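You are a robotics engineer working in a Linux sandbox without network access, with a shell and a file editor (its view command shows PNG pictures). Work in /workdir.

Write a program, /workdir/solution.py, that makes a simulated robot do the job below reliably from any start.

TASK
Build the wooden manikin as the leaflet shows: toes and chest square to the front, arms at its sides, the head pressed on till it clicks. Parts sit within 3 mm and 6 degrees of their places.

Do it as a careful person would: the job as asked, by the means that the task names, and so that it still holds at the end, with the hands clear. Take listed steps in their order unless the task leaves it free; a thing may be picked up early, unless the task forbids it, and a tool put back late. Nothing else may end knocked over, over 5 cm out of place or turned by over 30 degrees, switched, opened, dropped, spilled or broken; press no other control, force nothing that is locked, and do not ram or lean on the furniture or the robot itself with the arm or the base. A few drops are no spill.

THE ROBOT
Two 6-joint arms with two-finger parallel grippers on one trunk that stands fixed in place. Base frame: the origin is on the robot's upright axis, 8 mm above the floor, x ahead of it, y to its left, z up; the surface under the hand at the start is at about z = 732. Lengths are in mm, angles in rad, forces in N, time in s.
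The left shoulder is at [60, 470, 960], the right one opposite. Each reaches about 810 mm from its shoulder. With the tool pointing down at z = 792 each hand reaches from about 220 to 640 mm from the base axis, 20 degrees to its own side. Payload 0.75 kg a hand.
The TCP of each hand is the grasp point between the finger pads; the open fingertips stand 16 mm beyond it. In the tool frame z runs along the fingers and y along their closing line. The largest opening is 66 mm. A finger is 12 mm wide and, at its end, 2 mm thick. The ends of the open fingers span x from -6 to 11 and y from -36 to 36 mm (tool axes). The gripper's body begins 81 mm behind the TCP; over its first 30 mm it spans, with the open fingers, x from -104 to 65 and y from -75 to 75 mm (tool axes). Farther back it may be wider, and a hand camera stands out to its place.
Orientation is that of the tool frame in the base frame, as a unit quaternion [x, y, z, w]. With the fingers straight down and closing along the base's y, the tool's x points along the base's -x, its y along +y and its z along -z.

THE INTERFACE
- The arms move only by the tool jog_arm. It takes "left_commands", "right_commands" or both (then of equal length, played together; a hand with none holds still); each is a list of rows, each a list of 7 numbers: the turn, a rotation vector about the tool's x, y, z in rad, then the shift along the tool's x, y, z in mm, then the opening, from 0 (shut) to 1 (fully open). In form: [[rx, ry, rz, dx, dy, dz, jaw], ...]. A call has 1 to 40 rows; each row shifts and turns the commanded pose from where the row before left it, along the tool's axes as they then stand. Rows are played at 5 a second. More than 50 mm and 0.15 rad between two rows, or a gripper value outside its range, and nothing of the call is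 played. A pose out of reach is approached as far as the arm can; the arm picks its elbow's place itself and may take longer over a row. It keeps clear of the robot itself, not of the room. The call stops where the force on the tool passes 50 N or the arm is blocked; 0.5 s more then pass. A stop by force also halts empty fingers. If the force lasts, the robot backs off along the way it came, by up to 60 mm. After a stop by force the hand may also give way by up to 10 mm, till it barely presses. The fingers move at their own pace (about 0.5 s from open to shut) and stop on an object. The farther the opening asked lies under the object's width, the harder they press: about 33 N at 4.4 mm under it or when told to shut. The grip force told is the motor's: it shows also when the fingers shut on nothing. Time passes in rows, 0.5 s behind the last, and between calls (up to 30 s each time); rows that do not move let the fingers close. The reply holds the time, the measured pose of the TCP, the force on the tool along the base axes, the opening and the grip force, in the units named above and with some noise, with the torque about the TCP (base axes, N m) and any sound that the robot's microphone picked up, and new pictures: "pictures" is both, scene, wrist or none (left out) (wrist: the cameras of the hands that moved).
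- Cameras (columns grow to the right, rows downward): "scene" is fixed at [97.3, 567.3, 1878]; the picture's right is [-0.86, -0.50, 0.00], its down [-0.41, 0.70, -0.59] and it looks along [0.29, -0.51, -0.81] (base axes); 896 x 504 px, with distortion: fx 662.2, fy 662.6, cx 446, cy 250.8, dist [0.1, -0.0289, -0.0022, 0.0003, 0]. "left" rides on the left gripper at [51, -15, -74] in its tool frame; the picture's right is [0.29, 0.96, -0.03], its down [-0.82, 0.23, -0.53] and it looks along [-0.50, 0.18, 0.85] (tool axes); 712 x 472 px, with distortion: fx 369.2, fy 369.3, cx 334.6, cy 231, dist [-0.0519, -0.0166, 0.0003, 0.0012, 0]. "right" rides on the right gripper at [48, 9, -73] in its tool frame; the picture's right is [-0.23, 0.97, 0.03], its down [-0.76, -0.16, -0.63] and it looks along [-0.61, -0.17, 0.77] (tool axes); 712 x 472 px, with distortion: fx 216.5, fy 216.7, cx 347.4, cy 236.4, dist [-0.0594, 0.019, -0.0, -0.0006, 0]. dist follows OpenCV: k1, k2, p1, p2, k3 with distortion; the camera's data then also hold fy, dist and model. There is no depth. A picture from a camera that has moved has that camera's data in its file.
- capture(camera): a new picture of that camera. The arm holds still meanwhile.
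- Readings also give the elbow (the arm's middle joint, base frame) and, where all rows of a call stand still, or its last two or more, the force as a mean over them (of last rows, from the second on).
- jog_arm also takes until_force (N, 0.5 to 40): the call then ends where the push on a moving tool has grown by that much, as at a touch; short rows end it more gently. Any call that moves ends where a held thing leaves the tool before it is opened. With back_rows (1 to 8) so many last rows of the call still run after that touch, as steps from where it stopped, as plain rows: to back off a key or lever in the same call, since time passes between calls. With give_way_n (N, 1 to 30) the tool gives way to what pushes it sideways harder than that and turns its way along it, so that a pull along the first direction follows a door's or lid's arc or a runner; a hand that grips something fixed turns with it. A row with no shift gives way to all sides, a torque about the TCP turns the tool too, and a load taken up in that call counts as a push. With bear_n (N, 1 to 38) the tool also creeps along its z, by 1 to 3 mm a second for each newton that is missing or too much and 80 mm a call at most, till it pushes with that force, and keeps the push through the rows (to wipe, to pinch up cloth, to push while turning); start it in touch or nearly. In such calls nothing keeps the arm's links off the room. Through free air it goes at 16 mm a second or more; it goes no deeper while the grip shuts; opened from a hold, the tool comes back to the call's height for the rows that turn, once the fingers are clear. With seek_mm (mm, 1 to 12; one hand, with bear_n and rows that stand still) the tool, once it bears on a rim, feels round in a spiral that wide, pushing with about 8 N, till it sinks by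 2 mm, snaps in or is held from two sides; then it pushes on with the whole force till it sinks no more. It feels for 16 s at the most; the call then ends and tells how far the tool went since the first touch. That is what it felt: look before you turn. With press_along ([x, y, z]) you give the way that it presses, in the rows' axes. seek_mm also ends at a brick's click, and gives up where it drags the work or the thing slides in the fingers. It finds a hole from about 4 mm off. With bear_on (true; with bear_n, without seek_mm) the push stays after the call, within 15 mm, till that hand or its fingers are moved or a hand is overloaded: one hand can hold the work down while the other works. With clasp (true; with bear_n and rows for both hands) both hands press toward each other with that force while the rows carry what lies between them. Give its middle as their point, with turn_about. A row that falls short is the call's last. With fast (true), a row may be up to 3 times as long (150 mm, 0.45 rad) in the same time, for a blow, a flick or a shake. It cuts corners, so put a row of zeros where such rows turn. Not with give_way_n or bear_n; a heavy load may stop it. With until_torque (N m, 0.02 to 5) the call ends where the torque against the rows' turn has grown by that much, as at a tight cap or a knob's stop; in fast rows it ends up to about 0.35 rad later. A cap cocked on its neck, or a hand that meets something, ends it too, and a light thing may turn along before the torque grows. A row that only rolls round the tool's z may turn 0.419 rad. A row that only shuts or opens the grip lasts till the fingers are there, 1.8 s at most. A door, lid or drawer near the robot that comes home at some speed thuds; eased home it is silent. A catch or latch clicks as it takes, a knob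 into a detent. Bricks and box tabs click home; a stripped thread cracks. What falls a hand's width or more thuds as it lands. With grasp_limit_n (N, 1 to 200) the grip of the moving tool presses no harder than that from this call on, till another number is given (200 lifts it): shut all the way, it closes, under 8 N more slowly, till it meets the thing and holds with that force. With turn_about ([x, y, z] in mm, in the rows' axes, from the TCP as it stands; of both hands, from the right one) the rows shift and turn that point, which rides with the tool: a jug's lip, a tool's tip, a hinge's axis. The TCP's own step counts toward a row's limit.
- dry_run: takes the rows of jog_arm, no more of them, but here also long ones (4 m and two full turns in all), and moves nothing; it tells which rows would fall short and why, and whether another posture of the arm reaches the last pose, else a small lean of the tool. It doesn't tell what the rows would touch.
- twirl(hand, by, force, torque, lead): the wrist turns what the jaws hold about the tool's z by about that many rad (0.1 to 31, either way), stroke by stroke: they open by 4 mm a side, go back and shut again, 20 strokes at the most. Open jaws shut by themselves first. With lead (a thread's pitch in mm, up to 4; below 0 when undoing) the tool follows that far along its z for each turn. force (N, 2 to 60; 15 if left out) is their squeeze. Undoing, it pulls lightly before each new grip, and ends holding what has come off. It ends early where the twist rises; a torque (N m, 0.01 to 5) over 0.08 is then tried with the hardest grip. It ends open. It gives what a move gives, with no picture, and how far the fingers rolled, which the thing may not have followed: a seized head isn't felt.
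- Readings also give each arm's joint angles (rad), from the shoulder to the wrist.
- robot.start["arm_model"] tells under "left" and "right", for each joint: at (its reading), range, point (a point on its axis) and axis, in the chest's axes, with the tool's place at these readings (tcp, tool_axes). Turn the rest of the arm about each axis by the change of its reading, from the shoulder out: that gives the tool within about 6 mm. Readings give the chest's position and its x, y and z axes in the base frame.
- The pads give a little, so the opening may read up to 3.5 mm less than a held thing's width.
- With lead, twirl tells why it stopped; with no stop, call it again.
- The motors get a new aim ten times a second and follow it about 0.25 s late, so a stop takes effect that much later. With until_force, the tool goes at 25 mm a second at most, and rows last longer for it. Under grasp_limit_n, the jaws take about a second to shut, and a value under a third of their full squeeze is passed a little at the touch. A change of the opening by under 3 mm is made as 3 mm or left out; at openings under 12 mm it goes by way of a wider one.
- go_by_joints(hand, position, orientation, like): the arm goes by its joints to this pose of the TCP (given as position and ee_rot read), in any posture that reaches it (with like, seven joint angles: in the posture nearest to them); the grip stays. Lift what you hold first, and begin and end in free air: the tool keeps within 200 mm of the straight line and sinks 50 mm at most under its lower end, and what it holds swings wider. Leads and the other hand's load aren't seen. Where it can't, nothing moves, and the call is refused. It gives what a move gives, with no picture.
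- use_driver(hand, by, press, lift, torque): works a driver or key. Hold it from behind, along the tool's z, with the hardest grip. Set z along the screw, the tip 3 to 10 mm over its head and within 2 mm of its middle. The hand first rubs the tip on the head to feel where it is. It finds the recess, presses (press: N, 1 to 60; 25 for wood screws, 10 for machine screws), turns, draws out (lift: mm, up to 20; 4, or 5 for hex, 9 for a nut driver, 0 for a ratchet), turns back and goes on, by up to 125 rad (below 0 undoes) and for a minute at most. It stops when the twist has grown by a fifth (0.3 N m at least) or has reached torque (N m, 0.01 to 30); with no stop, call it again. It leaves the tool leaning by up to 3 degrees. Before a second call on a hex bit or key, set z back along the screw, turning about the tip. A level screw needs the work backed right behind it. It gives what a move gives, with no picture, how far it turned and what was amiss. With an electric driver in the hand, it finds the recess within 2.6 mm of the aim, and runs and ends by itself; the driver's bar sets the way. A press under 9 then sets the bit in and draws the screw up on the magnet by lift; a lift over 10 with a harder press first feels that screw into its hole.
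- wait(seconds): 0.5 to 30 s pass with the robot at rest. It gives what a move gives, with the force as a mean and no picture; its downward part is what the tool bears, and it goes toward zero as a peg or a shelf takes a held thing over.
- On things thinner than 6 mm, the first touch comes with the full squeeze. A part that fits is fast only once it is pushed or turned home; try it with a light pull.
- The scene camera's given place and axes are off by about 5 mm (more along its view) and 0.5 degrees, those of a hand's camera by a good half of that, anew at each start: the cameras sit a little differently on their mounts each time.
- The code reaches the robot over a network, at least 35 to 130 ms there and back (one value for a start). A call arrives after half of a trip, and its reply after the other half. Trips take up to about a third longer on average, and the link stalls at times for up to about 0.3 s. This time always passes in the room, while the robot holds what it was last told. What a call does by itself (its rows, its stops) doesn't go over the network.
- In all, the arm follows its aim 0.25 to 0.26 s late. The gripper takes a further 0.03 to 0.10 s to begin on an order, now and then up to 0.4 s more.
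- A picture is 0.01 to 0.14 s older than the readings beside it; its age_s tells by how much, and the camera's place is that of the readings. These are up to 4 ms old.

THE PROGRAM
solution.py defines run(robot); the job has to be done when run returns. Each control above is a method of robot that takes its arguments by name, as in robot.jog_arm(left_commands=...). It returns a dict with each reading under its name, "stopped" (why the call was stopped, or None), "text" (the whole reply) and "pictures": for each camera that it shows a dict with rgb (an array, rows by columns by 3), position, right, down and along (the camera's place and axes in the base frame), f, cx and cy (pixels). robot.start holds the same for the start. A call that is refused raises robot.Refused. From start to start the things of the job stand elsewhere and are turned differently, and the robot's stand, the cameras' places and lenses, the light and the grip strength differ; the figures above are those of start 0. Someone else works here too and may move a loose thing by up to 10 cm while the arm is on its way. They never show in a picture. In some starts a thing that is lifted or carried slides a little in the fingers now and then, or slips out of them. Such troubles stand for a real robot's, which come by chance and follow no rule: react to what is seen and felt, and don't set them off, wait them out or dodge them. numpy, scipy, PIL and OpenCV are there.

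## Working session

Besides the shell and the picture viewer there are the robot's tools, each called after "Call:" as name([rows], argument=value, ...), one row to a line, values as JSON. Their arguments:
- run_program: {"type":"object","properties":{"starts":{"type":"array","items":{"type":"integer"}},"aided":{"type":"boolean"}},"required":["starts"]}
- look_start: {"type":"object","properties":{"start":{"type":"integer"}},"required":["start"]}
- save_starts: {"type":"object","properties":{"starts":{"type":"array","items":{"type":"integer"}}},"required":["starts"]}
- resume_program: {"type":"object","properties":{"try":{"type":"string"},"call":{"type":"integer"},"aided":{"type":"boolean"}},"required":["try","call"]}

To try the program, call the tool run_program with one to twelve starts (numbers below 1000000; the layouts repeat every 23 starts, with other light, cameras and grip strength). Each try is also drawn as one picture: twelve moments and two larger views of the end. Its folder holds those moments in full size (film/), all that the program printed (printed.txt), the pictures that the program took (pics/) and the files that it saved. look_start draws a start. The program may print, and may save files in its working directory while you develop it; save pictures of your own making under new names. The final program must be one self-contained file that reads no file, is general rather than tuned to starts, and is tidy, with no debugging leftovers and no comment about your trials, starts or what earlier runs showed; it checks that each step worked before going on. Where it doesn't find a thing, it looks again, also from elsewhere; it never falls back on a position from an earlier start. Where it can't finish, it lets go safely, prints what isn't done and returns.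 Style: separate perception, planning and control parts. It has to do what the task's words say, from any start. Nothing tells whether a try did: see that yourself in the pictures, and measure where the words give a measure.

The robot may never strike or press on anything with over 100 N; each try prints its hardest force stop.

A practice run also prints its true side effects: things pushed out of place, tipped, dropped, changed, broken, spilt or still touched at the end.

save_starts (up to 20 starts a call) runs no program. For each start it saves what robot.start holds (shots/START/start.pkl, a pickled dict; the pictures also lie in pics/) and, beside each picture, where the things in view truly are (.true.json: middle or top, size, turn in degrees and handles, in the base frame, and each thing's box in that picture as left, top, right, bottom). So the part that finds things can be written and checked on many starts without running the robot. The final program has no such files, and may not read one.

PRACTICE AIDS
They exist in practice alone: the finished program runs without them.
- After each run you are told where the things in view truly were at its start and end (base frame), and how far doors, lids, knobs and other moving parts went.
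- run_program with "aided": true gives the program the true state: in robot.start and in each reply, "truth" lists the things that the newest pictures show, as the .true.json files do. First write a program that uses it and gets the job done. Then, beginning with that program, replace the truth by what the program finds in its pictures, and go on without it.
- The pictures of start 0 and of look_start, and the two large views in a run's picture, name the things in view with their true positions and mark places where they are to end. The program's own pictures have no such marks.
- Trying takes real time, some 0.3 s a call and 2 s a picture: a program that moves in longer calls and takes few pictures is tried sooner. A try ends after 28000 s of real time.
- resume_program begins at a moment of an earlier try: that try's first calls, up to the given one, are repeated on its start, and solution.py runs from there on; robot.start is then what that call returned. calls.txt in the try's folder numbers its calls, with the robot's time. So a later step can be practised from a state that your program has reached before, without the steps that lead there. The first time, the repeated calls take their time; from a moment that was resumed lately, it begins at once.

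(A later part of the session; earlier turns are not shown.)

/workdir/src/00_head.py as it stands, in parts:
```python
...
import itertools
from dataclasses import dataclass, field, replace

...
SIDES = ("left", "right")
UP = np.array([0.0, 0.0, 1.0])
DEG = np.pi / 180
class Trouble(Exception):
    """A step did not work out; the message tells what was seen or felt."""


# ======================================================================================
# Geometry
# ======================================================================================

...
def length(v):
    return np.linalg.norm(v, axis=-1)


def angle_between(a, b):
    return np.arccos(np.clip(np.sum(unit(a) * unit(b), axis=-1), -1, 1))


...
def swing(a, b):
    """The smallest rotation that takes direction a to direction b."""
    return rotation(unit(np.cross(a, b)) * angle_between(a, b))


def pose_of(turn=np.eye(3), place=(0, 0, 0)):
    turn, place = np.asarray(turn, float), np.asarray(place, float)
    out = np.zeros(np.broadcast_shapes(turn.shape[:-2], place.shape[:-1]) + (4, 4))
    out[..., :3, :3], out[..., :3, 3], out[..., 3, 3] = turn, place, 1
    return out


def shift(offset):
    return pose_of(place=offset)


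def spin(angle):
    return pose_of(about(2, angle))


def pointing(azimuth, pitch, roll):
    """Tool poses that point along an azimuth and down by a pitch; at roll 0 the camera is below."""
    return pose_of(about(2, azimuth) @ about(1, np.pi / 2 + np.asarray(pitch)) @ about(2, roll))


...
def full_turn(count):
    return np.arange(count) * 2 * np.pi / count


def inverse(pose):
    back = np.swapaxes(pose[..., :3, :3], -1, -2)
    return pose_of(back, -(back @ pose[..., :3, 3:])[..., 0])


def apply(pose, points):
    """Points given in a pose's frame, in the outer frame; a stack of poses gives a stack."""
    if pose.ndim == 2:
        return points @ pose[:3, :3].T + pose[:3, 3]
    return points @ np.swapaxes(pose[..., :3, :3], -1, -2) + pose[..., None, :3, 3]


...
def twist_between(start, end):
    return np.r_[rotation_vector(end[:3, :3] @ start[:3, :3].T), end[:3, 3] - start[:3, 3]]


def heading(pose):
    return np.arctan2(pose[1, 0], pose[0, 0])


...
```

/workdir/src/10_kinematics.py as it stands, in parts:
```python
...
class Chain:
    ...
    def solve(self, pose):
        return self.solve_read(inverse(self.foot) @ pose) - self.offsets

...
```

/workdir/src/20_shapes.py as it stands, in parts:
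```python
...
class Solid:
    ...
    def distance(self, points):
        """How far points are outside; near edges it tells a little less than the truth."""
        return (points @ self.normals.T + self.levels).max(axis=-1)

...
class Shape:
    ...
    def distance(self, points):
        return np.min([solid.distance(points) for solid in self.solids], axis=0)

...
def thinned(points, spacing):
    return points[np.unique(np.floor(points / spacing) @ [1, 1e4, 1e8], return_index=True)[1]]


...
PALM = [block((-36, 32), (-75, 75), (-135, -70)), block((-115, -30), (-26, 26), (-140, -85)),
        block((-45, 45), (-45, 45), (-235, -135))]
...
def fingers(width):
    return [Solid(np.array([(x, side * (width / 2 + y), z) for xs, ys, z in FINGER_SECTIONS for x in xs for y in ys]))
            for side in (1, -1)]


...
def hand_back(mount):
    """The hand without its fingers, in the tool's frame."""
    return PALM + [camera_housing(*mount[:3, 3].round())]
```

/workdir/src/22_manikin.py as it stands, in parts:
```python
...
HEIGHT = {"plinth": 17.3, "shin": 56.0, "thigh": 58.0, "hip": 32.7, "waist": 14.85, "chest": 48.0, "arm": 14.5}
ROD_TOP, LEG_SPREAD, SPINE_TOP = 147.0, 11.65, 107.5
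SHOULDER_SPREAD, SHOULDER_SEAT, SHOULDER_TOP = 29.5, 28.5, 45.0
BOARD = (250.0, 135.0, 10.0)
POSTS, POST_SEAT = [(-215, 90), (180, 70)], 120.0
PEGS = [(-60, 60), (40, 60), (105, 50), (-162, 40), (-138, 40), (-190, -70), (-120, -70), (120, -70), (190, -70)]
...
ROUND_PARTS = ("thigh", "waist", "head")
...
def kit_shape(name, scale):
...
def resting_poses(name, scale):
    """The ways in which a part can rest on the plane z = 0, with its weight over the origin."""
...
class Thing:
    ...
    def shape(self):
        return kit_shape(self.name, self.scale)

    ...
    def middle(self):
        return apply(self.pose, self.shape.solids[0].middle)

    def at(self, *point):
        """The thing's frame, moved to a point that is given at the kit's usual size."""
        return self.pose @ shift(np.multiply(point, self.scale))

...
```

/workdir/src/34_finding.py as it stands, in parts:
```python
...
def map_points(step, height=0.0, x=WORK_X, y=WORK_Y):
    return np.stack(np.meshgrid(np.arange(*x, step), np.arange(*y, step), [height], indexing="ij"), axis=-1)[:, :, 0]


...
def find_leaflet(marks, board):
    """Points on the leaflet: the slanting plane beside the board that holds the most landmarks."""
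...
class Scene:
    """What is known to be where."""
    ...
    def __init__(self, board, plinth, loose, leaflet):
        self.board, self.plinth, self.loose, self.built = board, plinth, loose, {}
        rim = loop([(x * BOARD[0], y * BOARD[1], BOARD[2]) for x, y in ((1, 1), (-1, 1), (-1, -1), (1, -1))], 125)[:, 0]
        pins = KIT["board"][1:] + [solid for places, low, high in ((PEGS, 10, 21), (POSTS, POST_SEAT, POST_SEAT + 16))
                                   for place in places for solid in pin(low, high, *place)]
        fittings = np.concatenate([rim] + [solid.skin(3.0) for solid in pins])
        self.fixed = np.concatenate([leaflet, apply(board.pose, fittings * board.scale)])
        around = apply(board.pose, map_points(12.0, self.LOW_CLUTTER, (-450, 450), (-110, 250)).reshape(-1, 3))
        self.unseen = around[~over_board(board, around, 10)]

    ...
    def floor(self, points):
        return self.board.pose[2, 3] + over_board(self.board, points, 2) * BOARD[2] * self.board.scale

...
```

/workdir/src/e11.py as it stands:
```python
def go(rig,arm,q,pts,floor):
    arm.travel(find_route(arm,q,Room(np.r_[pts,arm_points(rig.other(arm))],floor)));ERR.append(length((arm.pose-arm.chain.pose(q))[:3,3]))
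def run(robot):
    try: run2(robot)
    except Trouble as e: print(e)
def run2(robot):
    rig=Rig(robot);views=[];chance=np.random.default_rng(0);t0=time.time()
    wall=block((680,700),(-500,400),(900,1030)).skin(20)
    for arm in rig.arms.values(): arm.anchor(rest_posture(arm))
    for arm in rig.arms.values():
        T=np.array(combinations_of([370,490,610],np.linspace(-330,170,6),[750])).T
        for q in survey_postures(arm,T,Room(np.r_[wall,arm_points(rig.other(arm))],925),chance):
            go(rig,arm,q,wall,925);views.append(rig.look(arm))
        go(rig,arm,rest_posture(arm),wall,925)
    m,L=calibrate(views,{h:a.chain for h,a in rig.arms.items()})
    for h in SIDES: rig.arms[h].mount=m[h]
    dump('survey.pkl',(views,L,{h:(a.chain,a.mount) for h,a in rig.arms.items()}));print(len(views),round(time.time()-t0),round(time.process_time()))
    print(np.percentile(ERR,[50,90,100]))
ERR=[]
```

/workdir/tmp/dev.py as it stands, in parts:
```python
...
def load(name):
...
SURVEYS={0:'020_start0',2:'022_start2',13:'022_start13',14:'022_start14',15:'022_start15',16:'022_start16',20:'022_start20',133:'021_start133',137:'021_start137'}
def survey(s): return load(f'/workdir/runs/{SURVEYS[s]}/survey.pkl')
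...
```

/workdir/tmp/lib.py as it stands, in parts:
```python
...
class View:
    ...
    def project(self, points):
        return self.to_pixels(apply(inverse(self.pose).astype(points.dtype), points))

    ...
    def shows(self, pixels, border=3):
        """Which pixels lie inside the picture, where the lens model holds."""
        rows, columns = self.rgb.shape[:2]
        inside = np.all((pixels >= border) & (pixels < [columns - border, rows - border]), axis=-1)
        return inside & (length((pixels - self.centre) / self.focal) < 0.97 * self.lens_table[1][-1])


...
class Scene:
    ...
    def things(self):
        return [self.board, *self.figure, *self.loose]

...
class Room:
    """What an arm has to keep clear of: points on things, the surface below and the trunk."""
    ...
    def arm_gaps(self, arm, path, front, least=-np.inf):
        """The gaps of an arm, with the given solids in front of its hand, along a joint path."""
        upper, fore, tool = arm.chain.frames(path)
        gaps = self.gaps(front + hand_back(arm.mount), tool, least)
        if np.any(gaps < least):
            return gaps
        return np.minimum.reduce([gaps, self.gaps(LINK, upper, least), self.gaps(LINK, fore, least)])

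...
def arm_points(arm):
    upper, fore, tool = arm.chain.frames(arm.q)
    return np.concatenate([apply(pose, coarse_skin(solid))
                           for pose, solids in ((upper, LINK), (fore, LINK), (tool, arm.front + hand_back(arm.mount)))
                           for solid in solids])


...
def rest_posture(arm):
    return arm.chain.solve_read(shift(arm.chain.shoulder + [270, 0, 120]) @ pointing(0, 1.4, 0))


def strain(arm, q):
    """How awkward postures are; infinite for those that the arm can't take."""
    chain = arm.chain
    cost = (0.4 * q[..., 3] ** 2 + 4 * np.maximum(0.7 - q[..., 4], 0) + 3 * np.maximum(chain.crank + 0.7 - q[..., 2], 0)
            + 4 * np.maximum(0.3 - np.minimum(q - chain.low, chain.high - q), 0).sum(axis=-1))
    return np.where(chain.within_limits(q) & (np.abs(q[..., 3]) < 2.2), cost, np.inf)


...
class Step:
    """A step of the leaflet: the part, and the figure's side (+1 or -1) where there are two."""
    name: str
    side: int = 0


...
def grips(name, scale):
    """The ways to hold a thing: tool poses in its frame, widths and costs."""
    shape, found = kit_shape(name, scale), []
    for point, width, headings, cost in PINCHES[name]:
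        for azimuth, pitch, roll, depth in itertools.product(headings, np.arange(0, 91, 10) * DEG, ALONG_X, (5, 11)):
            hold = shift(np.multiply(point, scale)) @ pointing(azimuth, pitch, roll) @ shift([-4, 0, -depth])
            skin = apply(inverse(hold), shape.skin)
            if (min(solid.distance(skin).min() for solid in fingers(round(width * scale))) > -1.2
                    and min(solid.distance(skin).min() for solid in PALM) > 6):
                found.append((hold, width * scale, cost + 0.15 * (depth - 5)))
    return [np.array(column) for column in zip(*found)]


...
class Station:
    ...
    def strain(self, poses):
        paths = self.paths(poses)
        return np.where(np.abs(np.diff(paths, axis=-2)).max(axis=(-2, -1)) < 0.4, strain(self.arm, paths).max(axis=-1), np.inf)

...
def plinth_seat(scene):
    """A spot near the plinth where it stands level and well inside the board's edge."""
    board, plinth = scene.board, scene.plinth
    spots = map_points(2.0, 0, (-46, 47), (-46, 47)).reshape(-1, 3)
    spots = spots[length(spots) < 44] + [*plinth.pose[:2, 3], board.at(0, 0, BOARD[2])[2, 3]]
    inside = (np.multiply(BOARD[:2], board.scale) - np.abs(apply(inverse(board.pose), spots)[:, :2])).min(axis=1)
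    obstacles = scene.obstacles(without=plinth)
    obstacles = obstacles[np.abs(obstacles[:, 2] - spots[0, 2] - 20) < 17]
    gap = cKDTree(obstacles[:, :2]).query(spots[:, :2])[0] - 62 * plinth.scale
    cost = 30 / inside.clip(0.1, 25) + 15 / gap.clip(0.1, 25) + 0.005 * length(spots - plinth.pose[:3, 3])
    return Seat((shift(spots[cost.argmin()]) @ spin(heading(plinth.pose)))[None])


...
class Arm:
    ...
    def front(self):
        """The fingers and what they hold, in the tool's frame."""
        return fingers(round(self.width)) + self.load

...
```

View /workdir/start0/pics/000_scene.png

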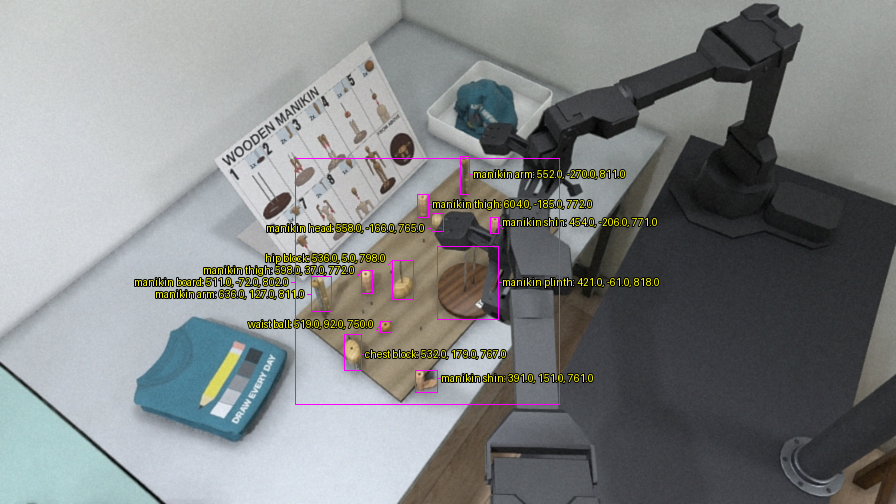

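```bash
cd /workdir && cat tmp/o1.txt tmp/o2.txt; cat tmp/truth.py; cat src/e10.py; ls runs | tail -12; ls runs/022_start13
```

```text
0 plinth [  3.13 -88.31  10.3 ] 0
   plinth r 1.8 w28 pick 80 place 80 camv q[ 0.9  0.7  1.1 -0.   1.3  1.2] 0.4
   shin r 3.0 w17 pick 50 place 50 camv q[ 0.6  0.7  1.5  1.   0.9 -1.8] 0.8
   shin l 5.3 w17 pick 50 place 50 camv q[-0.8  0.9  1.1 -0.8  0.7  1.3] 0.3
   thigh r 1.9 w22 pick 70 place 70 camv q[ 0.7  0.5  1.5  0.4  0.9 -0.7] 0.4
   thigh l 4.1 w22 pick 50 place 50 camv q[-0.8  0.8  1.1 -0.7  0.8  1.2] 0.2
   hip r 5.2 w31 pick 60 place 60 cam^ q[0.7 0.4 1.6 0.6 0.7 2.3] 0.3
   waist l 8.9 w22 pick 48 place 50 camv q[-0.9  0.7  1.2 -0.4  0.7  0.7] 0.5
   chest None 0.0
   arm r 2.5 w13 pick 86 place 90 cam^ q[0.8 0.5 1.1 0.1 1.5 2.7] 0.3
   arm None 0.0
   head r 1.8 w26 pick 70 place 70 camv q[0.8 0.4 1.1 0.  1.2 0.4] 0.3
2 plinth [   2.96 -109.48   11.17] 8
   plinth l 1.8 w28 pick 70 place 70 camv q[-1.1  0.8  1.  -0.1  1.   0.1] 0.4
   shin None 0.4
   hip r 9.9 w4 pick 80 place 80 cam^ q[ 1.   0.4  1.5 -0.1  1.3 -2. ] 0.3
   chest None 0.1
   arm None 0.0
13 plinth [ 155.57 -128.25   10.05] 16
   plinth r 1.9 w26 pick 82 place 90 camv q[ 0.8  0.3  1.9 -0.   1.  -0.7] 0.3
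   thigh None 0.1
   waist None 0.7
   arm None 0.0
   head r 7.8 w25 pick 85 place 10 cam^ q[0.2 0.4 1.8 1.2 1.8 0.8] 0.8
14 plinth [ -59.13 -118.38   10.03] 43
   plinth l 1.9 w27 pick 72 place 80 camv q[-1.   0.7  1.   0.1  1.3 -1. ] 0.3
   shin r 10.2 w17 pick 50 place 50 camv q[ 0.7  0.8  1.3  0.8  1.2 -1.9] 0.1
15 plinth [  48.06 -116.06   10.31] 44
   plinth r 1.8 w25 pick 83 place 90 cam^ q[0.9 0.5 1.5 0.  1.1 2. ] 0.4
   shin None 0.0
   hip l 10.0 w3 pick 50 place 50 camv q[-1.2  0.7  1.1  0.5  0.8 -0.7] 0.3
   waist None 0.8
   chest None 0.0
   arm None 0.0
16 plinth [   7.82 -109.87    9.92] 15
   plinth r 1.8 w27 pick 90 place 90 camv q[ 0.9  0.4  1.7 -0.1  1.1 -0.7] 0.4
   hip r 9.8 w4 pick 80 place 80 camv q[ 0.8  0.2  1.7 -0.   1.  -0.2] 0.3
   chest None 0.0
20 plinth [ 11.55 -53.24   9.77] 12
   plinth l 2.0 w28 pick 60 place 60 camv q[-1.   0.8  1.   0.4  1.  -1.1] 0.3
   shin r 8.1 w17 pick 71 place 20 camv q[ 0.7  0.8  1.7  2.1  0.8 -2.6] 0.3
   waist None 0.7
   chest None 0.1
   arm None 0.0
   head None 0.6
133 plinth [ -18.1  -109.88    9.88] 23
   plinth r 1.8 w27 pick 80 place 80 cam^ q[ 0.9  0.6  1.2 -0.   1.4 -0.5] 0.3
   shin None 0.4
   arm None 0.0
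137 plinth [  -9.64 -108.5    10.04] 38
   plinth r 1.9 w25 pick 82 place 90 cam^ q[0.9 0.5 1.5 0.  1.2 0.7] 0.3
   shin None 0.5
   hip None 0.2
   chest None 0.1
   arm None 0.0
   head None 1.1
import json,pickle,numpy as np
def things(s):
    seen={}
    for c in ['scene','left','right']:
        for t in json.load(open(f'/workdir/shots/{s}/pics/000_{c}.true.json'))['things']:
            key=(t['name'],str(t.get('centre',t.get('top'))))
            seen[key]=t
    return list(seen.values())
def go(rig,arm,q,pts,floor):
    for w in find_route(arm,q,Room(np.r_[pts,arm_points(rig.other(arm))],floor)):
        try: arm.anchor(w)
        except Trouble as e: print(e);arm.anchor(arm.q);arm.travel([w])
def run(robot):
    rig=Rig(robot);views=[];chance=np.random.default_rng(0);t0=time.time()
    wall=block((680,700),(-500,400),(900,1030)).skin(20)
    for arm in rig.arms.values(): arm.anchor(rest_posture(arm))
    for arm in rig.arms.values():
        T=np.array(combinations_of([370,490,610],np.linspace(-330,170,6),[750])).T
        for q in survey_postures(arm,T,Room(np.r_[wall,arm_points(rig.other(arm))],925),chance):
            go(rig,arm,q,wall,925);views.append(rig.look(arm))
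        go(rig,arm,rest_posture(arm),wall,925)
    m,L=calibrate(views,{h:a.chain for h,a in rig.arms.items()})
    for h in SIDES: rig.arms[h].mount=m[h]
    dump('survey.pkl',(views,L,{h:(a.chain,a.mount) for h,a in rig.arms.items()}));print(len(views),round(time.time()-t0),round(time.process_time()))
    import sys;sys.path.insert(0,'/workdir/tmp');from truth import things
    T=[t for t in things(0) if 'size' in t and 'centre' in t and 'board' not in t['name']];off=np.array([4.3,-5,3.5]);floor=747
    def tp(t): return shift(t['centre']+off)@spin(t['yaw']*DEG)
    def skin(t):
        x,y,z=np.array(t['size'])/2
        if 'plinth' in t['name']: return np.r_[block((-x,x),(-y,y),(-z,15-z)).skin(6),block((-14,14),(-2,2),(-z,z)).skin(4)]
        if 'hip' in t['name']: return np.r_[block((-x,x),(-y,y),(-z,32-z)).skin(6),block((-2,2),(-2,2),(-z,z)).skin(4)]
        return block((-x,x),(-y,y),(-z,z)).skin(6)
    for t in T: t['pts']=apply(tp(t),skin(t))
    wall=block((690,700),(-400,250),(740,1030)).skin(15)
    def pts(skip=None): return np.concatenate([wall]+[t['pts'] for t in T if t is not skip])
    data=[];done=set();name=lambda t:t['name'].replace('manikin ','').split()[0]
    for t in sorted(T,key=lambda t:t['centre'][1]):
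        n=name(t);c=t['centre']+off
        for dz in {'plinth':[-45,60],'hip':[40]}.get(n,[]):
          for arm in rig.arms.values():
            room=Room(np.r_[pts(),arm_points(rig.other(arm))],floor);Q=[]
            for az in full_turn(7):
                a,p,r,d=combinations_of([az],np.arange(.3,1.3,.1),[0],[(40 if arm.side=='right' else 50)+70*(dz<0)])
                q,i=easy_postures(arm,shift(c+UP*dz)@pointing(a,p,r)@shift(np.outer(d,[0,0,-1])));q=q[np.argsort(i)]
                Q+=itertools.islice((o for o in q if room.arm_clearance(arm,o,arm.front,14)>14),1)
            for q in Q and shortest_tour(arm.q,Q)+[rest_posture(arm)]:
                try: go(rig,arm,q,pts(),floor);data.append((n,dz,c+UP*dz,rig.look(arm),tp(t)))
                except Trouble as e: print(e)
            if Q: data.pop()
    done=set(['plinth'])
    for t in sorted(T,key=lambda t:t['centre'][1]):
        n=name(t)
        if n in done: continue
        done.add(n);P=tp(t)@shift({'hip':[0,0,20],'arm':[6,0,30],'waist':[0,0,9],'shin':[0,11,24],'thigh':[0,0,24],'chest':[0,0,18]}.get(n,[0,0,14]))
        arm=rig.arms['left' if n in('chest','waist') else 'right'];obs=rig.other(arm);room=Room(np.r_[pts(t),arm_points(obs)],floor);sg=1 if arm.side=='right' else -1
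        a,p,r=combinations_of({'chest':[0,np.pi],'arm':[0,np.pi],'shin':[1.57,-1.57]}.get(n,full_turn(12)),[1.1,1.25,.95,1.4,.8,.65,.5],[0,np.pi])
        G=P@pointing(a,p,r)@shift([-3,0,-2]);q,i=easy_postures(arm,G)
        ok=[(o,G[k]) for o,k in zip(q,i) if o[4]>0 and room.arm_clearance(arm,o,fingers(50))>0 and len(easy_postures(arm,(shift(UP*90)@G[k])[None])[0])]
        if not ok: print('no grasp',n);continue
        q,G=min(ok,key=lambda e:abs(e[0][3])+.3*abs(e[0][5])+e[1][2,2]);U=shift(UP*90)@G;qu=arm.chain.solve_near(U,q)
        try:
            go(rig,arm,qu,pts(),floor);arm.set_jaw(50);arm.slide(shift(UP*8)@G,6);arm.slide(G);arm.settle(G,within=(.8,1,.02))
            arm.set_jaw(0,15);G=arm.pose;H=inverse(G)@tp(t);data.append((n,'shut',P[:3,3],rig.look(arm),arm.pose@H));arm.slide(U,5);print(n,arm.width)
            cen=np.array([370,0,1010]);loc=apply(H,np.array([0,0,{'hip':-38,'arm':45}.get(n,0.)]))
            a,p,r=combinations_of(sg*np.arange(.2,2,.1),np.arange(-.3,1.3,.1),np.arange(-3,3,.1));S=shift(cen)@pointing(a,p,r)@shift(-loc);qq,i=easy_postures(arm,S);S=S[i]@H
            qo=easy_postures(obs,(shift(cen)@pointing(-sg*1.3,0,0)@shift([0,0,-85]))[None])[0][0];eye=(obs.chain.pose(qo)@obs.mount)[:3,3]
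            arm.load=[Solid(apply(H@inverse(tp(t)),t['pts']))]
            for d in([1,0,0],[-1,0,0],[0,1,0],[0,-1,0],[0,0,-1]):
                k=np.argmax(S[:,:3,:3]@d@unit(eye-cen))
                if S[k,:3,:3]@d@unit(eye-cen)<.8: continue
                go(rig,arm,qq[k],pts(t),floor);go(rig,obs,qo,pts(t),floor);data.append((n,'held',cen,rig.look(obs),arm.pose@H));obs.anchor(qo+[.5*sg,0,0,0,0,0])
            go(rig,obs,rest_posture(obs),pts(t),floor)
            go(rig,arm,qu,pts(t),floor);data.append((n,'back',P[:3,3]+90*UP,rig.look(arm),arm.pose@H));arm.load=[]
            arm.slide(shift(UP*22)@G,6)
            for z in(18,14,10,6,3,1): arm.slide(shift(UP*z)@G);arm.settle(shift(UP*z)@G)
            arm.set_jaw(50);arm.slide(U,6);arm.set_jaw(66)
            go(rig,arm,rest_posture(arm),pts(),floor)
        except Trouble as e: print(n,e);break
        finally: dump('data.pkl',data)
021_start129
021_start130
021_start131
021_start133
021_start135
021_start137
022_start13
022_start14
022_start15
022_start16
022_start2
022_start20
calls.txt
film
film.png
pics
printed.txt
solution.py
survey.pkl
```

```bash
cd /workdir && df -h . | tail -1 && du -sh runs && ls runs/022_start13/pics | head -4 && head -c 600 runs/022_start13/calls.txt && mv src/e7.py src/e8.py src/e9.py src/e10.py src/e11.py src/x_base.py src/dev_common.py old/ && cat > src/42_grips.py <<'EOF'
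# ======================================================================================
# Planning: grips and seats
# ======================================================================================

PLAY = 10.0                     # how much wider than a part the fingers open
APPROACH, HOVER = 45.0, 22.0    # the straight ways along the fingers and over a seat or its pin

# Where each thing may be pinched: the point, its width there, the headings from which the hand
# may come, and how much less this pinch is liked.
ALONG_X, ALONG_Y, ALL_ROUND = full_turn(2), full_turn(2) + np.pi / 2, full_turn(24)
PINCHES = {
    "plinth": [((0, 0, z), 26.9, ALONG_Y, 0) for z in (70, 130)],
    "shin": [((0, 0, 40), 16.4, ALL_ROUND, 0)],
    "thigh": [((0, 0, 46), 21.2, ALL_ROUND, 0)],
    "hip": [((0, 0, 10), 29.8, ALONG_X, 0), ((0, 0, 10), 47.7, ALONG_Y, 1.5), ((0, 0, 50), 3.6, full_turn(12), 12)],
    "waist": [((0, 0, 8.5), 21.5, ALL_ROUND, 0)],
    "chest": [((0, 0, 38), 28.0, ALONG_X, 0), ((0, 0, 13), 34.0, ALONG_Y, 4)],
    "arm": [((12.6, 0, -7), 12.2, np.arange(140, 221, 10) * DEG, 0),
            ((0, 0, 7.25), 14.7, np.add.outer(ALONG_X, [-0.15, 0, 0.15]).ravel(), 0.5),
            ((13.6, 0, -22), 11.2, ALL_ROUND, 2), ((4.8, 0, 6), 24.4, ALONG_Y, 2)],
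    "head": [((0, 0, 30), 25.6, ALL_ROUND, 0)],
}


@dataclass(frozen=True)
class Step:
    """A step of the leaflet: the part, and the figure's side (+1 or -1) where there are two."""
    name: str
    side: int = 0


HIP, CHEST, HEAD = Step("hip"), Step("chest"), Step("head")
STEPS = [Step("shin", 1), Step("shin", -1), Step("thigh", 1), Step("thigh", -1), HIP, Step("waist"), CHEST,
         Step("arm", 1), Step("arm", -1), HEAD]


@dataclass
class Seat:
    """A place for a thing: a point of its owner, over which the owner's pin rises so far.

    The ways are the attitudes that the thing may have there, against the heading of the front.
    """
    owner: Thing
    point: tuple
    ways: np.ndarray
    front: Thing
    rise: float = 0.0
    step: Step = None

    def frame(self, height=0.0):
        return shift(apply(self.owner.at(*self.point), UP * height)) @ spin(heading(self.front.pose))

    def nearest(self, part, height=0.0):
        """The allowed pose, at a height over the seat, that asks the least turn of the part."""
        poses, turn = self.frame(height) @ self.ways, part.pose[:3, :3]
        if part.name not in ROUND_PARTS:
            return poses[np.sum(poses[:, :3, :3] * turn, axis=(1, 2)).argmax()]
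        pose = poses[np.argmax(poses[:, :3, 2] @ turn[:, 2])]
        return pose_of(swing(turn[:, 2], pose[:3, 2]) @ turn, pose[:3, 3])

    def offset(self, part):
        """How far a part is over the seat and beside its pin, and how far it is turned and tilted."""
        height = part.pose[2, 3] - self.nearest(part)[2, 3]
        twist = twist_between(self.nearest(part, height), part.pose)
        return Offset(height, length(twist[3:]), twist[2], length(twist[:2]))


Offset = namedtuple("Offset", "height aside turn tilt")


def seat_for(scene, step):
    legs, trunk = ("plinth", "shin", "thigh", "hip"), ("hip", "waist", "chest", "head")
    if step.name in legs:
        owner, x, top = scene.plinth, step.side * LEG_SPREAD, ROD_TOP
        z = sum(HEIGHT[name] for name in legs[:legs.index(step.name)])
    elif step.name in trunk:
        owner, x, top = scene.built[HIP], 0, SPINE_TOP
        z = sum(HEIGHT[name] for name in trunk[:trunk.index(step.name)])
    else:
        owner, z, top = scene.built[CHEST], SHOULDER_SEAT, SHOULDER_TOP
        x = step.side * SHOULDER_SPREAD * np.sign(owner.pose[:3, 0] @ scene.plinth.pose[:3, 0])
    turns = {"shin": [0], "arm": [np.arccos(step.side)], "hip": ALONG_X, "chest": ALONG_X}.get(step.name, ALL_ROUND)
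    return Seat(owner, (x, 0, z), spin(turns), scene.plinth, (top - z) * owner.scale, step)


def open_seats(scene):
    """The seats that the leaflet fills next."""
    steps = [step for step in STEPS if step not in scene.built]
    return [seat_for(scene, step) for step in steps if step.name == steps[0].name]


def post_seats(scene):
    board = scene.board
    return [Seat(board, (*post, POST_SEAT), spin(ALL_ROUND), board, (POST_TOP - POST_SEAT) * board.scale) for post in POSTS]


def waiting_seats(scene, part, attitudes, chance):
    """Free places on the board and its posts, near the robot, where a part can wait for a new grip."""
    board, taken, rated = scene.board, cKDTree(scene.obstacles(without=part)[:, :2]), []
    corners = thinned(part.shape.skin, 8.0)
    for attitude in itertools.islice(itertools.cycle(attitudes), 2000):
        seat = Seat(board, (*chance.uniform(-1, 1, 2) * BOARD[:2], BOARD[2]), spin(chance.uniform(0, 2 * np.pi, 1)) @ attitude, board)
        points = apply(seat.frame() @ seat.ways[0], corners)
        gap = taken.query(points[:, :2])[0].min()
        if gap > 10:
            rated.append((0.1 * points[:, 0].mean() - min(gap, 30), seat))
    posts = [seat for seat in post_seats(scene) if part.name == "arm"
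             and all(seat.offset(other).aside > 10 for other in scene.loose if other is not part)]
    return ([replace(seat, ways=way[None]) for seat in posts for way in seat.ways]
            + [seat for _, seat in sorted(rated, key=first)[:80]])


def depth_on_board(board, points):
    return (np.multiply(BOARD[:2], board.scale) - np.abs(apply(inverse(board.pose), points)[..., :2])).min(axis=-1)


def stands_firm(scene):
    return angle_between(scene.plinth.pose[:3, 2], UP) < 2 * DEG and depth_on_board(scene.board, scene.plinth.middle) > 20


def plinth_seat(scene):
    """A spot near the plinth where it stands level and well inside the board's edge."""
    board, plinth = scene.board, scene.plinth
    spots = map_points(2.0, 0, (-46, 47), (-46, 47)).reshape(-1, 3)
    spots = spots[length(spots) < 44] + [*plinth.pose[:2, 3], board.at(0, 0, BOARD[2])[2, 3]]
    obstacles = scene.obstacles(without=plinth)
    obstacles = obstacles[np.abs(obstacles[:, 2] - spots[0, 2] - 20) < 17]
    gap = cKDTree(obstacles[:, :2]).query(spots[:, :2])[0] - 62 * plinth.scale
    cost = 30 / depth_on_board(board, spots).clip(0.1, 50) + 15 / gap.clip(0.1, 25) + 0.005 * length(spots - plinth.pose[:3, 3])
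    return Seat(board, apply(inverse(board.pose), spots[cost.argmin()]) / board.scale,
                spin([heading(plinth.pose) - heading(board.pose)]), board)


Grips = namedtuple("Grips", "holds widths costs")


@functools.lru_cache(maxsize=None)
def grips_for(name, scale):
    """The ways to hold a thing: tool poses in its frame, widths and costs."""
    found, skin = [], thinned(kit_shape(name, scale).skin, 2.5)
    for point, width, headings, cost in PINCHES[name]:
        for azimuth, pitch, roll, depth in itertools.product(headings, np.arange(-50, 91, 10) * DEG, ALONG_X, (5, 11)):
            hold = shift(np.multiply(point, scale)) @ pointing(azimuth, pitch, roll) @ shift([-4, 0, -depth])
            points = apply(inverse(hold), skin)
            if (min(solid.distance(points).min() for solid in fingers(round(width * scale))) > -1.2
                    and min(solid.distance(points).min() for solid in fingers(round(width * scale + PLAY)) + PALM) > 2):
                found.append((hold, width * scale, cost + 0.15 * (depth - 5)))
    return Grips(*map(np.array, zip(*found)))


def cheapest(bounds, cost_of):
    """The least cost and its index, asking only for those costs that their lower bounds leave open."""
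    best = np.inf, 0
    for index in np.argsort(bounds):
        if not bounds[index] < best[0]:
            break
        best = min(best, (cost_of(index), index))
    return best


class Station:
    """Rates how well an arm can take or leave a thing in one of some poses, with each grip.

    The empty hand moves along its fingers there, and the full one straight up or down.
    """

    def __init__(self, arm, room, grips, poses, lift, seat=None):
        self.arm, self.room, self.grips, self.lift, self.seat, self.known = arm, room, grips, lift, seat, {}
        self.tools = poses @ grips.holds[:, None]
        corners = np.concatenate([solid.corners for solid in fingers(10) + hand_back(arm.mount)])
        above = (self.tools[..., 2, :3] @ corners.T).min(axis=-1) + self.tools[..., 2, 3] > room.floor(poses[0, :3, 3]) - 3
        paths = self.paths(self.tools[above])
        smooth = np.abs(np.diff(paths, axis=1)).max(axis=(1, 2)) < 0.4
        self.strains = np.full(above.shape, np.inf)
        self.strains[above] = np.where(smooth, strain(arm, paths).max(axis=1), np.inf)

    def paths(self, tools):
        lifts = shift(np.linspace(0 * UP, self.lift * UP, 2 + int(self.lift / 30)))
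        return self.arm.chain.solve(np.concatenate([tools[:, None] @ shift(np.outer([1, 0.6, 0.3], -UP * APPROACH)),
                                                    lifts @ tools[:, None]], axis=1))

    def tightness(self, tool, width):
        key = (*tool[:3, :3].round(2).ravel(), *tool[:3, 3].round(), width)
        if key not in self.known:
            gap = self.room.arm_gaps(self.arm, self.paths(tool[None])[0], fingers(round(width + PLAY)), 0.7).min()
            self.known[key] = np.inf if gap < 0.7 else max(12 / (1 + gap) - 1, 0)
        return self.known[key]

    def best(self, grip):
        """The cost and the tool's pose for a grip."""
        tools, strains, width = self.tools[grip], self.strains[grip], self.grips.widths[grip]
        cost, way = cheapest(strains, lambda way: strains[way] + self.tightness(tools[way], width))
        return cost, tools[way]


def seat_stations(rooms, grips, seats):
    return [Station(arm, room, grips, seat.frame() @ seat.ways, seat.rise + HOVER, seat) for seat in seats for arm, room in rooms.items()]


@dataclass
class Move:
    """A way for an arm to take a thing, lift it and bring it to a seat."""
    cost: float
    part: Thing
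    arm: "Arm"
    hold: np.ndarray
    width: float
    lift: float
    seat: Seat


def best_move(part, sources, targets):
    moves = []
    for source, target in itertools.product(sources, targets):
        if source.arm is target.arm:
            _, widths, costs = source.grips
            cost, grip = cheapest(costs + source.strains.min(axis=1) + target.strains.min(axis=1),
                                  lambda grip: costs[grip] + source.best(grip)[0] + target.best(grip)[0])
            moves.append(Move(cost, part, source.arm, inverse(part.pose) @ source.tools[grip, 0], widths[grip], source.lift, target.seat))
    return min(moves, key=lambda move: move.cost)


def part_stations(rooms, part, lift):
    roll = np.arctan2(-part.pose[2, 1], -part.pose[2, 0]) * (part.name in ROUND_PARTS)
    return [Station(arm, room, grips_for(part.name, part.scale), part.pose @ spin([roll]), lift) for arm, room in rooms.items()]


def plan_move(scene, part, seats, rooms, chance):
    """The first move that brings a part towards one of the seats, with the cost of the whole way.

    Where no grip suits both ends well, the part is first put down where it can be gripped anew.
    """
    grips = grips_for(part.name, part.scale)
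    sources, targets = part_stations(rooms, part, 35.0 if part.name == "arm" else 25.0), seat_stations(rooms, grips, seats)
    best = best_move(part, sources, targets)
    if best.cost > 16 and part is not scene.plinth:
        for seat in waiting_seats(scene, part, resting_poses(part.name, part.scale), chance):
            halts = seat_stations(rooms, grips, [seat])
            move = best_move(part, sources, halts)
            if move.cost + 6 < best.cost:
                move.cost += 4 + min(best_move(part, halts, targets).cost, 50 + seat.rise)
                best = min(best, move, key=lambda one: one.cost)
    return best


def plan_turn(part, seat, rooms):
    """A grip with which a part that is on its pin can be set straight."""
    grips, goal = grips_for(part.name, part.scale), seat.nearest(part)[None]
    return best_move(part, part_stations(rooms, part, 2.0), [Station(arm, room, grips, goal, 2.0, seat) for arm, room in rooms.items()])


def plan_delivery(arm, room, seats):
    """The seat that suits the grip which an arm has on its part best, and the tool's pose there."""
    grips = Grips((inverse(arm.held.pose) @ arm.pose)[None], [arm.width], None)
    cost, tool, seat = min(((*station.best(0), station.seat) for station in seat_stations({arm: room}, grips, seats)),
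                           key=first, default=(np.inf, None, None))
    return (seat, tool) if cost < np.inf else None


EOF
python3 - <<'EOF'
import re
def sub(f,a,b,n=1):
    s=open(f).read();assert a in s,(f,a);open(f,'w').write(s.replace(a,b,n))
sub('src/00_head.py','from dataclasses import dataclass, field, replace','from collections import namedtuple\nfrom dataclasses import dataclass, replace')
sub('src/00_head.py','''what was seen or felt."""
''','''what was seen or felt."""


def first(entry):
    return entry[0]
''')
sub('src/22_manikin.py','POSTS, POST_SEAT = [(-215, 90), (180, 70)], 120.0','POSTS, POST_SEAT, POST_TOP = [(-215, 90), (180, 70)], 120.0, 136.0')
sub('src/34_finding.py','POST_SEAT + 16','POST_TOP')
EOF
./build.sh; cat > tmp/h7.py <<'EOF'
from dev import *
class FArm:
    def __init__(s,side,chain,mount): s.side,s.chain,s.mount=side,chain,mount;s.q=rest_posture(s);s.front=fingers(66)
def plan_all(s,sc,arms):
    ch=np.random.default_rng(0);out=[];t0=time.time()
    def rooms(part): return {a:Room(np.r_[sc.obstacles(part),arm_points(arms[1-i])],sc.floor) for i,a in enumerate(arms)}
    def do(m):
        p=m.part;a=m.arm;pick=p.pose@m.hold
        if m.cost==np.inf: out.append(f'{p.name}:NONE@{p.middle[:2].round()}z{p.pose[2,2]:.1f}');seat=open_seats(sc)[0];p.pose=seat.frame()@seat.ways[0]
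        else:
            a.held,a.pose,a.width=p,pick,m.width;seat,tool=plan_delivery(a,rooms(p)[a],[m.seat]);p.pose=tool@inverse(m.hold)
            out.append(f'{p.name[:2]}:{a.side[0]}{m.cost:.0f}'+('' if seat.step else f'(w{m.width:.0f}>{"post" if seat.rise else "up" if p.pose[2,2]>.9 else "lie"})'))
        if seat.step: sc.loose.remove(p);sc.built[seat.step]=p
    if not stands_firm(sc): do(plan_move(sc,sc.plinth,[plinth_seat(sc)],rooms(sc.plinth),ch))
    while (seats:=open_seats(sc)) and len(out)<22:
        M=[plan_move(sc,p,seats,rooms(p),ch) for p in sc.loose if p.name==seats[0].step.name]
        do(max(M,key=lambda m:m.cost if m.cost<np.inf else -1))
    print(s,*out,round(time.time()-t0),'s',flush=True)
if __name__=='__main__':
  for s in [int(a) for a in sys.argv[1:]] or SURVEYS:
    V,L,A=survey(s);b,p=pickle.load(open(f'board{s}.pkl','rb'));F=pickle.load(open(f'parts{s}.pkl','rb'))
    plan_all(s,Scene(b,p,F,find_leaflet(L,b)),[FArm(h,*A[h]) for h in SIDES])
EOF
cd tmp; (timeout 550 python3 h7.py 0 2 13 14 15 > o1.txt 2>&1 &  timeout 550 python3 h7.py 16 20 133 137 > o2.txt 2>&1; wait); cat o1.txt o2.txt
```

```text
/dev/vda        252G  3.6G   78G   5% /
2.0G	runs
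000_left.json
000_left.png
000_right.json
000_right.png
1 1.8 s go_by_joints
2 3.3 s go_by_joints
3 10.9 s jog_arm
4 12.0 s wait
5 12.1 s capture
6 20.6 s jog_arm
7 25.0 s jog_arm
8 26.0 s wait
9 26.1 s capture
10 34.6 s jog_arm
11 37.8 s jog_arm
12 38.8 s wait
13 38.9 s capture
14 47.5 s jog_arm
15 49.2 s jog_arm
16 50.2 s wait
17 50.3 s capture
18 57.1 s jog_arm
19 58.1 s wait
20 58.1 s capture
21 66.7 s jog_arm
22 70.8 s jog_arm
23 71.9 s wait
24 71.9 s capture
25 80.5 s jog_arm
26 81.3 s jog_arm
27 82.3 s wait
28 82.3 s capture
29 88.1 s jog_arm
30 89.2 s wait
31 89.2 s capture
32 96.0 s jog_arm
33 97.0 s wait
34 97.1 s capture
35 105.6 s jog_a0 sh:l3 sh:r3 th:l2 th:r0 hi:r4 wa:l6 ch:l7(w29>up) ch:l3 ar:l10(w25>post) ar:l3 ar:r1 he:r0 8 s
2 pl:r0(w28>up) sh:r61(w17>lie) sh:r13(w17>up) sh:r2 sh:r7(w17>up) sh:r3 th:l1 th:r0 hi:r3 wa:r3 ch:l5(w29>up) ch:r1 ar:l16(w25>post) ar:l10 ar:r1 he:r0 32 s
13 pl:r0(w26>up) sh:r2 sh:r7 th:r1 thigh:NONE@[646. 122.]z1.0 hi:r3 wa:r8 ch:r0 ar:l57(w14>lie) ar:r55(w14>lie) ar:r55(w14>lie) ar:r55(w14>lie) ar:r55(w14>lie) ar:r55(w14>lie) ar:r55(w14>lie) ar:r55(w14>lie) ar:r55(w14>lie) ar:r55(w14>lie) ar:r55(w14>lie) ar:r55(w14>lie) ar:r55(w14>lie) ar:r55(w14>lie) 56 s
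14 pl:l0(w27>up) sh:r4 sh:l5 th:r1 th:l1 hi:r3 wa:r4 ch:r1 ar:l3 ar:r4 he:r2 7 s
15 pl:r0(w25>up) sh:r2 shin:NONE@[632. 119.]z0.0 th:l2 th:r0 hi:l12 wa:l13(w20>up) wa:r4 ch:l6(w26>up) ch:r2 ar:l57(w14>lie) ar:r56(w14>lie) ar:l56(w14>lie) ar:l56(w14>lie) ar:l55(w14>lie) ar:l55(w14>lie) ar:l55(w14>lie) ar:l55(w14>lie) ar:l55(w14>lie) ar:l55(w14>lie) ar:l55(w14>lie) ar:l55(w14>lie) 59 s
16 pl:r0(w27>up) sh:r3 sh:r4 th:r0 th:r0 hi:r3 wa:r3 chest:NONE@[395. 125.]z0.1 ar:r8 ar:r1 he:r0 10 s
20 sh:r5 sh:l1 th:l0 th:r1 hi:l4 wa:l13(w22>up) wa:r4 chest:NONE@[ 615. -179.]z1.0 ar:l7 ar:r10(w13>post) ar:r4 head:NONE@[ 527. -192.]z0.3 18 s
133 pl:r0(w27>up) sh:r65(w16>lie) sh:r12(w16>up) sh:r2 sh:r2 th:l2 th:r0 hi:r3 wa:r3 ch:r0 ar:l10(w24>post) ar:l3 ar:r1 he:r0 16 s
137 pl:r0(w25>up) sh:r2 sh:r2 th:l0 th:r0 hip:NONE@[609.  35.]z1.0 wa:r4 chest:NONE@[ 436. -395.]z0.1 ar:r3 ar:r1 he:r4 10 s
```

```bash
cd /workdir/tmp && cat > h8.py <<'EOF'
from h7 import *
for s,n,xy in [(13,'thigh',(646,122)),(15,'shin',(632,119)),(16,'chest',(395,125)),(20,'chest',(615,-179)),(20,'head',(527,-192)),(137,'hip',(609,35)),(137,'chest',(436,-395))]:
    V,L,A=survey(s);b,p=pickle.load(open(f'board{s}.pkl','rb'));F=pickle.load(open(f'parts{s}.pkl','rb'));lf=find_leaflet(L,b)
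    sc=Scene(b,p,F,lf);arms=[FArm(h,*A[h]) for h in SIDES]
    t=min([f for f in F if f.name==n],key=lambda f:length(f.middle[:2]-xy))
    rooms={a:Room(np.r_[sc.obstacles(t),arm_points(arms[1-i])],sc.floor) for i,a in enumerate(arms)}
    print(s,n,'x',t.pose[:3,0],'z',t.pose[:3,2],'onboard',apply(inverse(b.pose),t.middle))
    for st in part_stations(rooms,t,25):
        ok=np.flatnonzero(np.isfinite(st.strains[:,0]));R=[]
        if not len(ok): print('  ',st.arm.side,'unreachable');continue
        kinds={'leaf':lf,'unseen':sc.obstacles(t)[len(sc.fixed):-sum(len(o.shape.skin) for o in sc.things[1:] if o is not t)],'fixed':sc.fixed[len(lf):],**{o.name+str(i):apply(o.pose,o.shape.skin) for i,o in enumerate(sc.things[1:]) if o is not t}}
        rs={k:Room(v,lambda p:0) for k,v in kinds.items()};rs['floor']=Room(np.zeros((1,3)),sc.floor)
        G=[(st.room.arm_gaps(st.arm,st.paths(st.tools[g])[0],fingers(round(st.grips.widths[g]+PLAY))).min(),g) for g in ok]
        for gap,g in sorted(G)[::-1][:3]:
            d={k:r.arm_gaps(st.arm,st.paths(st.tools[g])[0],fingers(round(st.grips.widths[g]+PLAY))).min().round(1) for k,r in rs.items()}
            print('  ',st.arm.side,len(ok),'w',st.grips.widths[g].round(),'dir',st.tools[g,0,:3,2],{k:float(v) for k,v in d.items() if v<1})
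EOF
timeout 500 python3 h8.py
```

```text
13 thigh x [ 1.   0.1 -0. ] z [0. 0. 1.] onboard [-206.    156.86   32.34]
   left 54 w 20.0 dir [ 0.39 -0.66 -0.64] {'unseen': -10.4, 'fixed': -4.0, 'arm7': -7.9}
   left 54 w 20.0 dir [ 0.24 -0.83 -0.5 ] {'unseen': -11.4}
   left 54 w 20.0 dir [ 0.39 -0.66 -0.64] {'unseen': -12.3, 'fixed': -6.8, 'arm7': -11.0}
   right unreachable
15 shin x [ 0.38 -0.91 -0.17] z [0.92 0.38 0.04] onboard [-137.21  187.65    6.2 ]
   left 6 w 15.0 dir [ 0.48 -0.15 -0.87] {'unseen': -8.4, 'fixed': -7.4, 'arm8': -10.1, 'floor': -3.9}
   left 6 w 15.0 dir [ 0.55 -0.36 -0.75] {'unseen': -24.5, 'fixed': -13.3, 'arm8': -17.3, 'floor': -6.5}
   left 6 w 15.0 dir [ 0.41 -0.44 -0.8 ] {'unseen': -25.5, 'arm8': -0.3, 'floor': -6.0}
   right unreachable
16 chest x [ 0.97 -0.22  0.12] z [0.21 0.97 0.13] onboard [-274.82 -113.17   12.99]
   left unreachable
   right unreachable
20 chest x [-0.03 -1.   -0.01] z [ 0.   -0.01  1.  ] onboard [165.41 124.18  35.59]
   left unreachable
   right 17 w 29.0 dir [ 0.02  0.65 -0.76] {'arm9': -5.9}
   right 17 w 29.0 dir [ 0.02  0.77 -0.64] {'unseen': -6.9, 'arm9': -2.2}
   right 17 w 29.0 dir [ 0.02  0.77 -0.64] {'unseen': -6.9, 'arm9': 0.8}
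20 head x [-0.04 -0.26 -0.97] z [-0.12 -0.96  0.26] onboard [182.54  37.04  22.02]
   left unreachable
   right 127 w 26.0 dir [ 0.2  -0.44 -0.87] {}
   right 127 w 26.0 dir [ 0.48  0.06 -0.87] {'floor': -1.4}
   right 127 w 26.0 dir [ 0.48  0.06 -0.87] {'floor': -1.4}
137 hip x [0.15 0.99 0.  ] z [-0.01 -0.    1.  ] onboard [-183.23  142.05   15.13]
   left 25 w 3.0 dir [ 0.28 -0.71 -0.64] {'unseen': -10.6, 'fixed': -5.2, 'arm8': -7.3}
   left 25 w 3.0 dir [ 0.93 -0.14 -0.34] {'unseen': -7.1, 'fixed': -11.1, 'thigh3': -5.2, 'arm8': -11.0, 'floor': 0.5}
   left 25 w 3.0 dir [ 0.93 -0.14 -0.34] {'unseen': -7.1, 'fixed': -11.2, 'thigh3': -6.2, 'arm8': -10.9, 'floor': -1.5}
   right unreachable
137 chest x [ 1.   -0.08  0.01] z [-0.08 -0.99  0.1 ] onboard [259.47   7.62  12.31]
   left unreachable
   right unreachable
```

```bash
cd /workdir/tmp && cat > h9.py <<'EOF'
from dev import *
ims=[]
for s in (13,15,20,137):
    V,L,A=survey(s);b,p=pickle.load(open(f'board{s}.pkl','rb'));F=pickle.load(open(f'parts{s}.pkl','rb'));lf=find_leaflet(L,b)
    v=max([v for v in V if v.side=='left'],key=lambda v:v.shows(v.project(np.array([f.middle for f in F]))).sum()+3*v.shows(v.project(lf)).mean())
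    im=v.rgb[...,::-1].copy()
    for x,y in v.project(lf[::3]).astype(int): cv2.circle(im,(x,y),1,(255,0,0),-1)
    ims.append(im)
cv2.imwrite('m1.png',np.vstack([np.hstack(ims[:2]),np.hstack(ims[2:])]))
EOF
timeout 100 python3 h9.py
```

```text
(no output)
```

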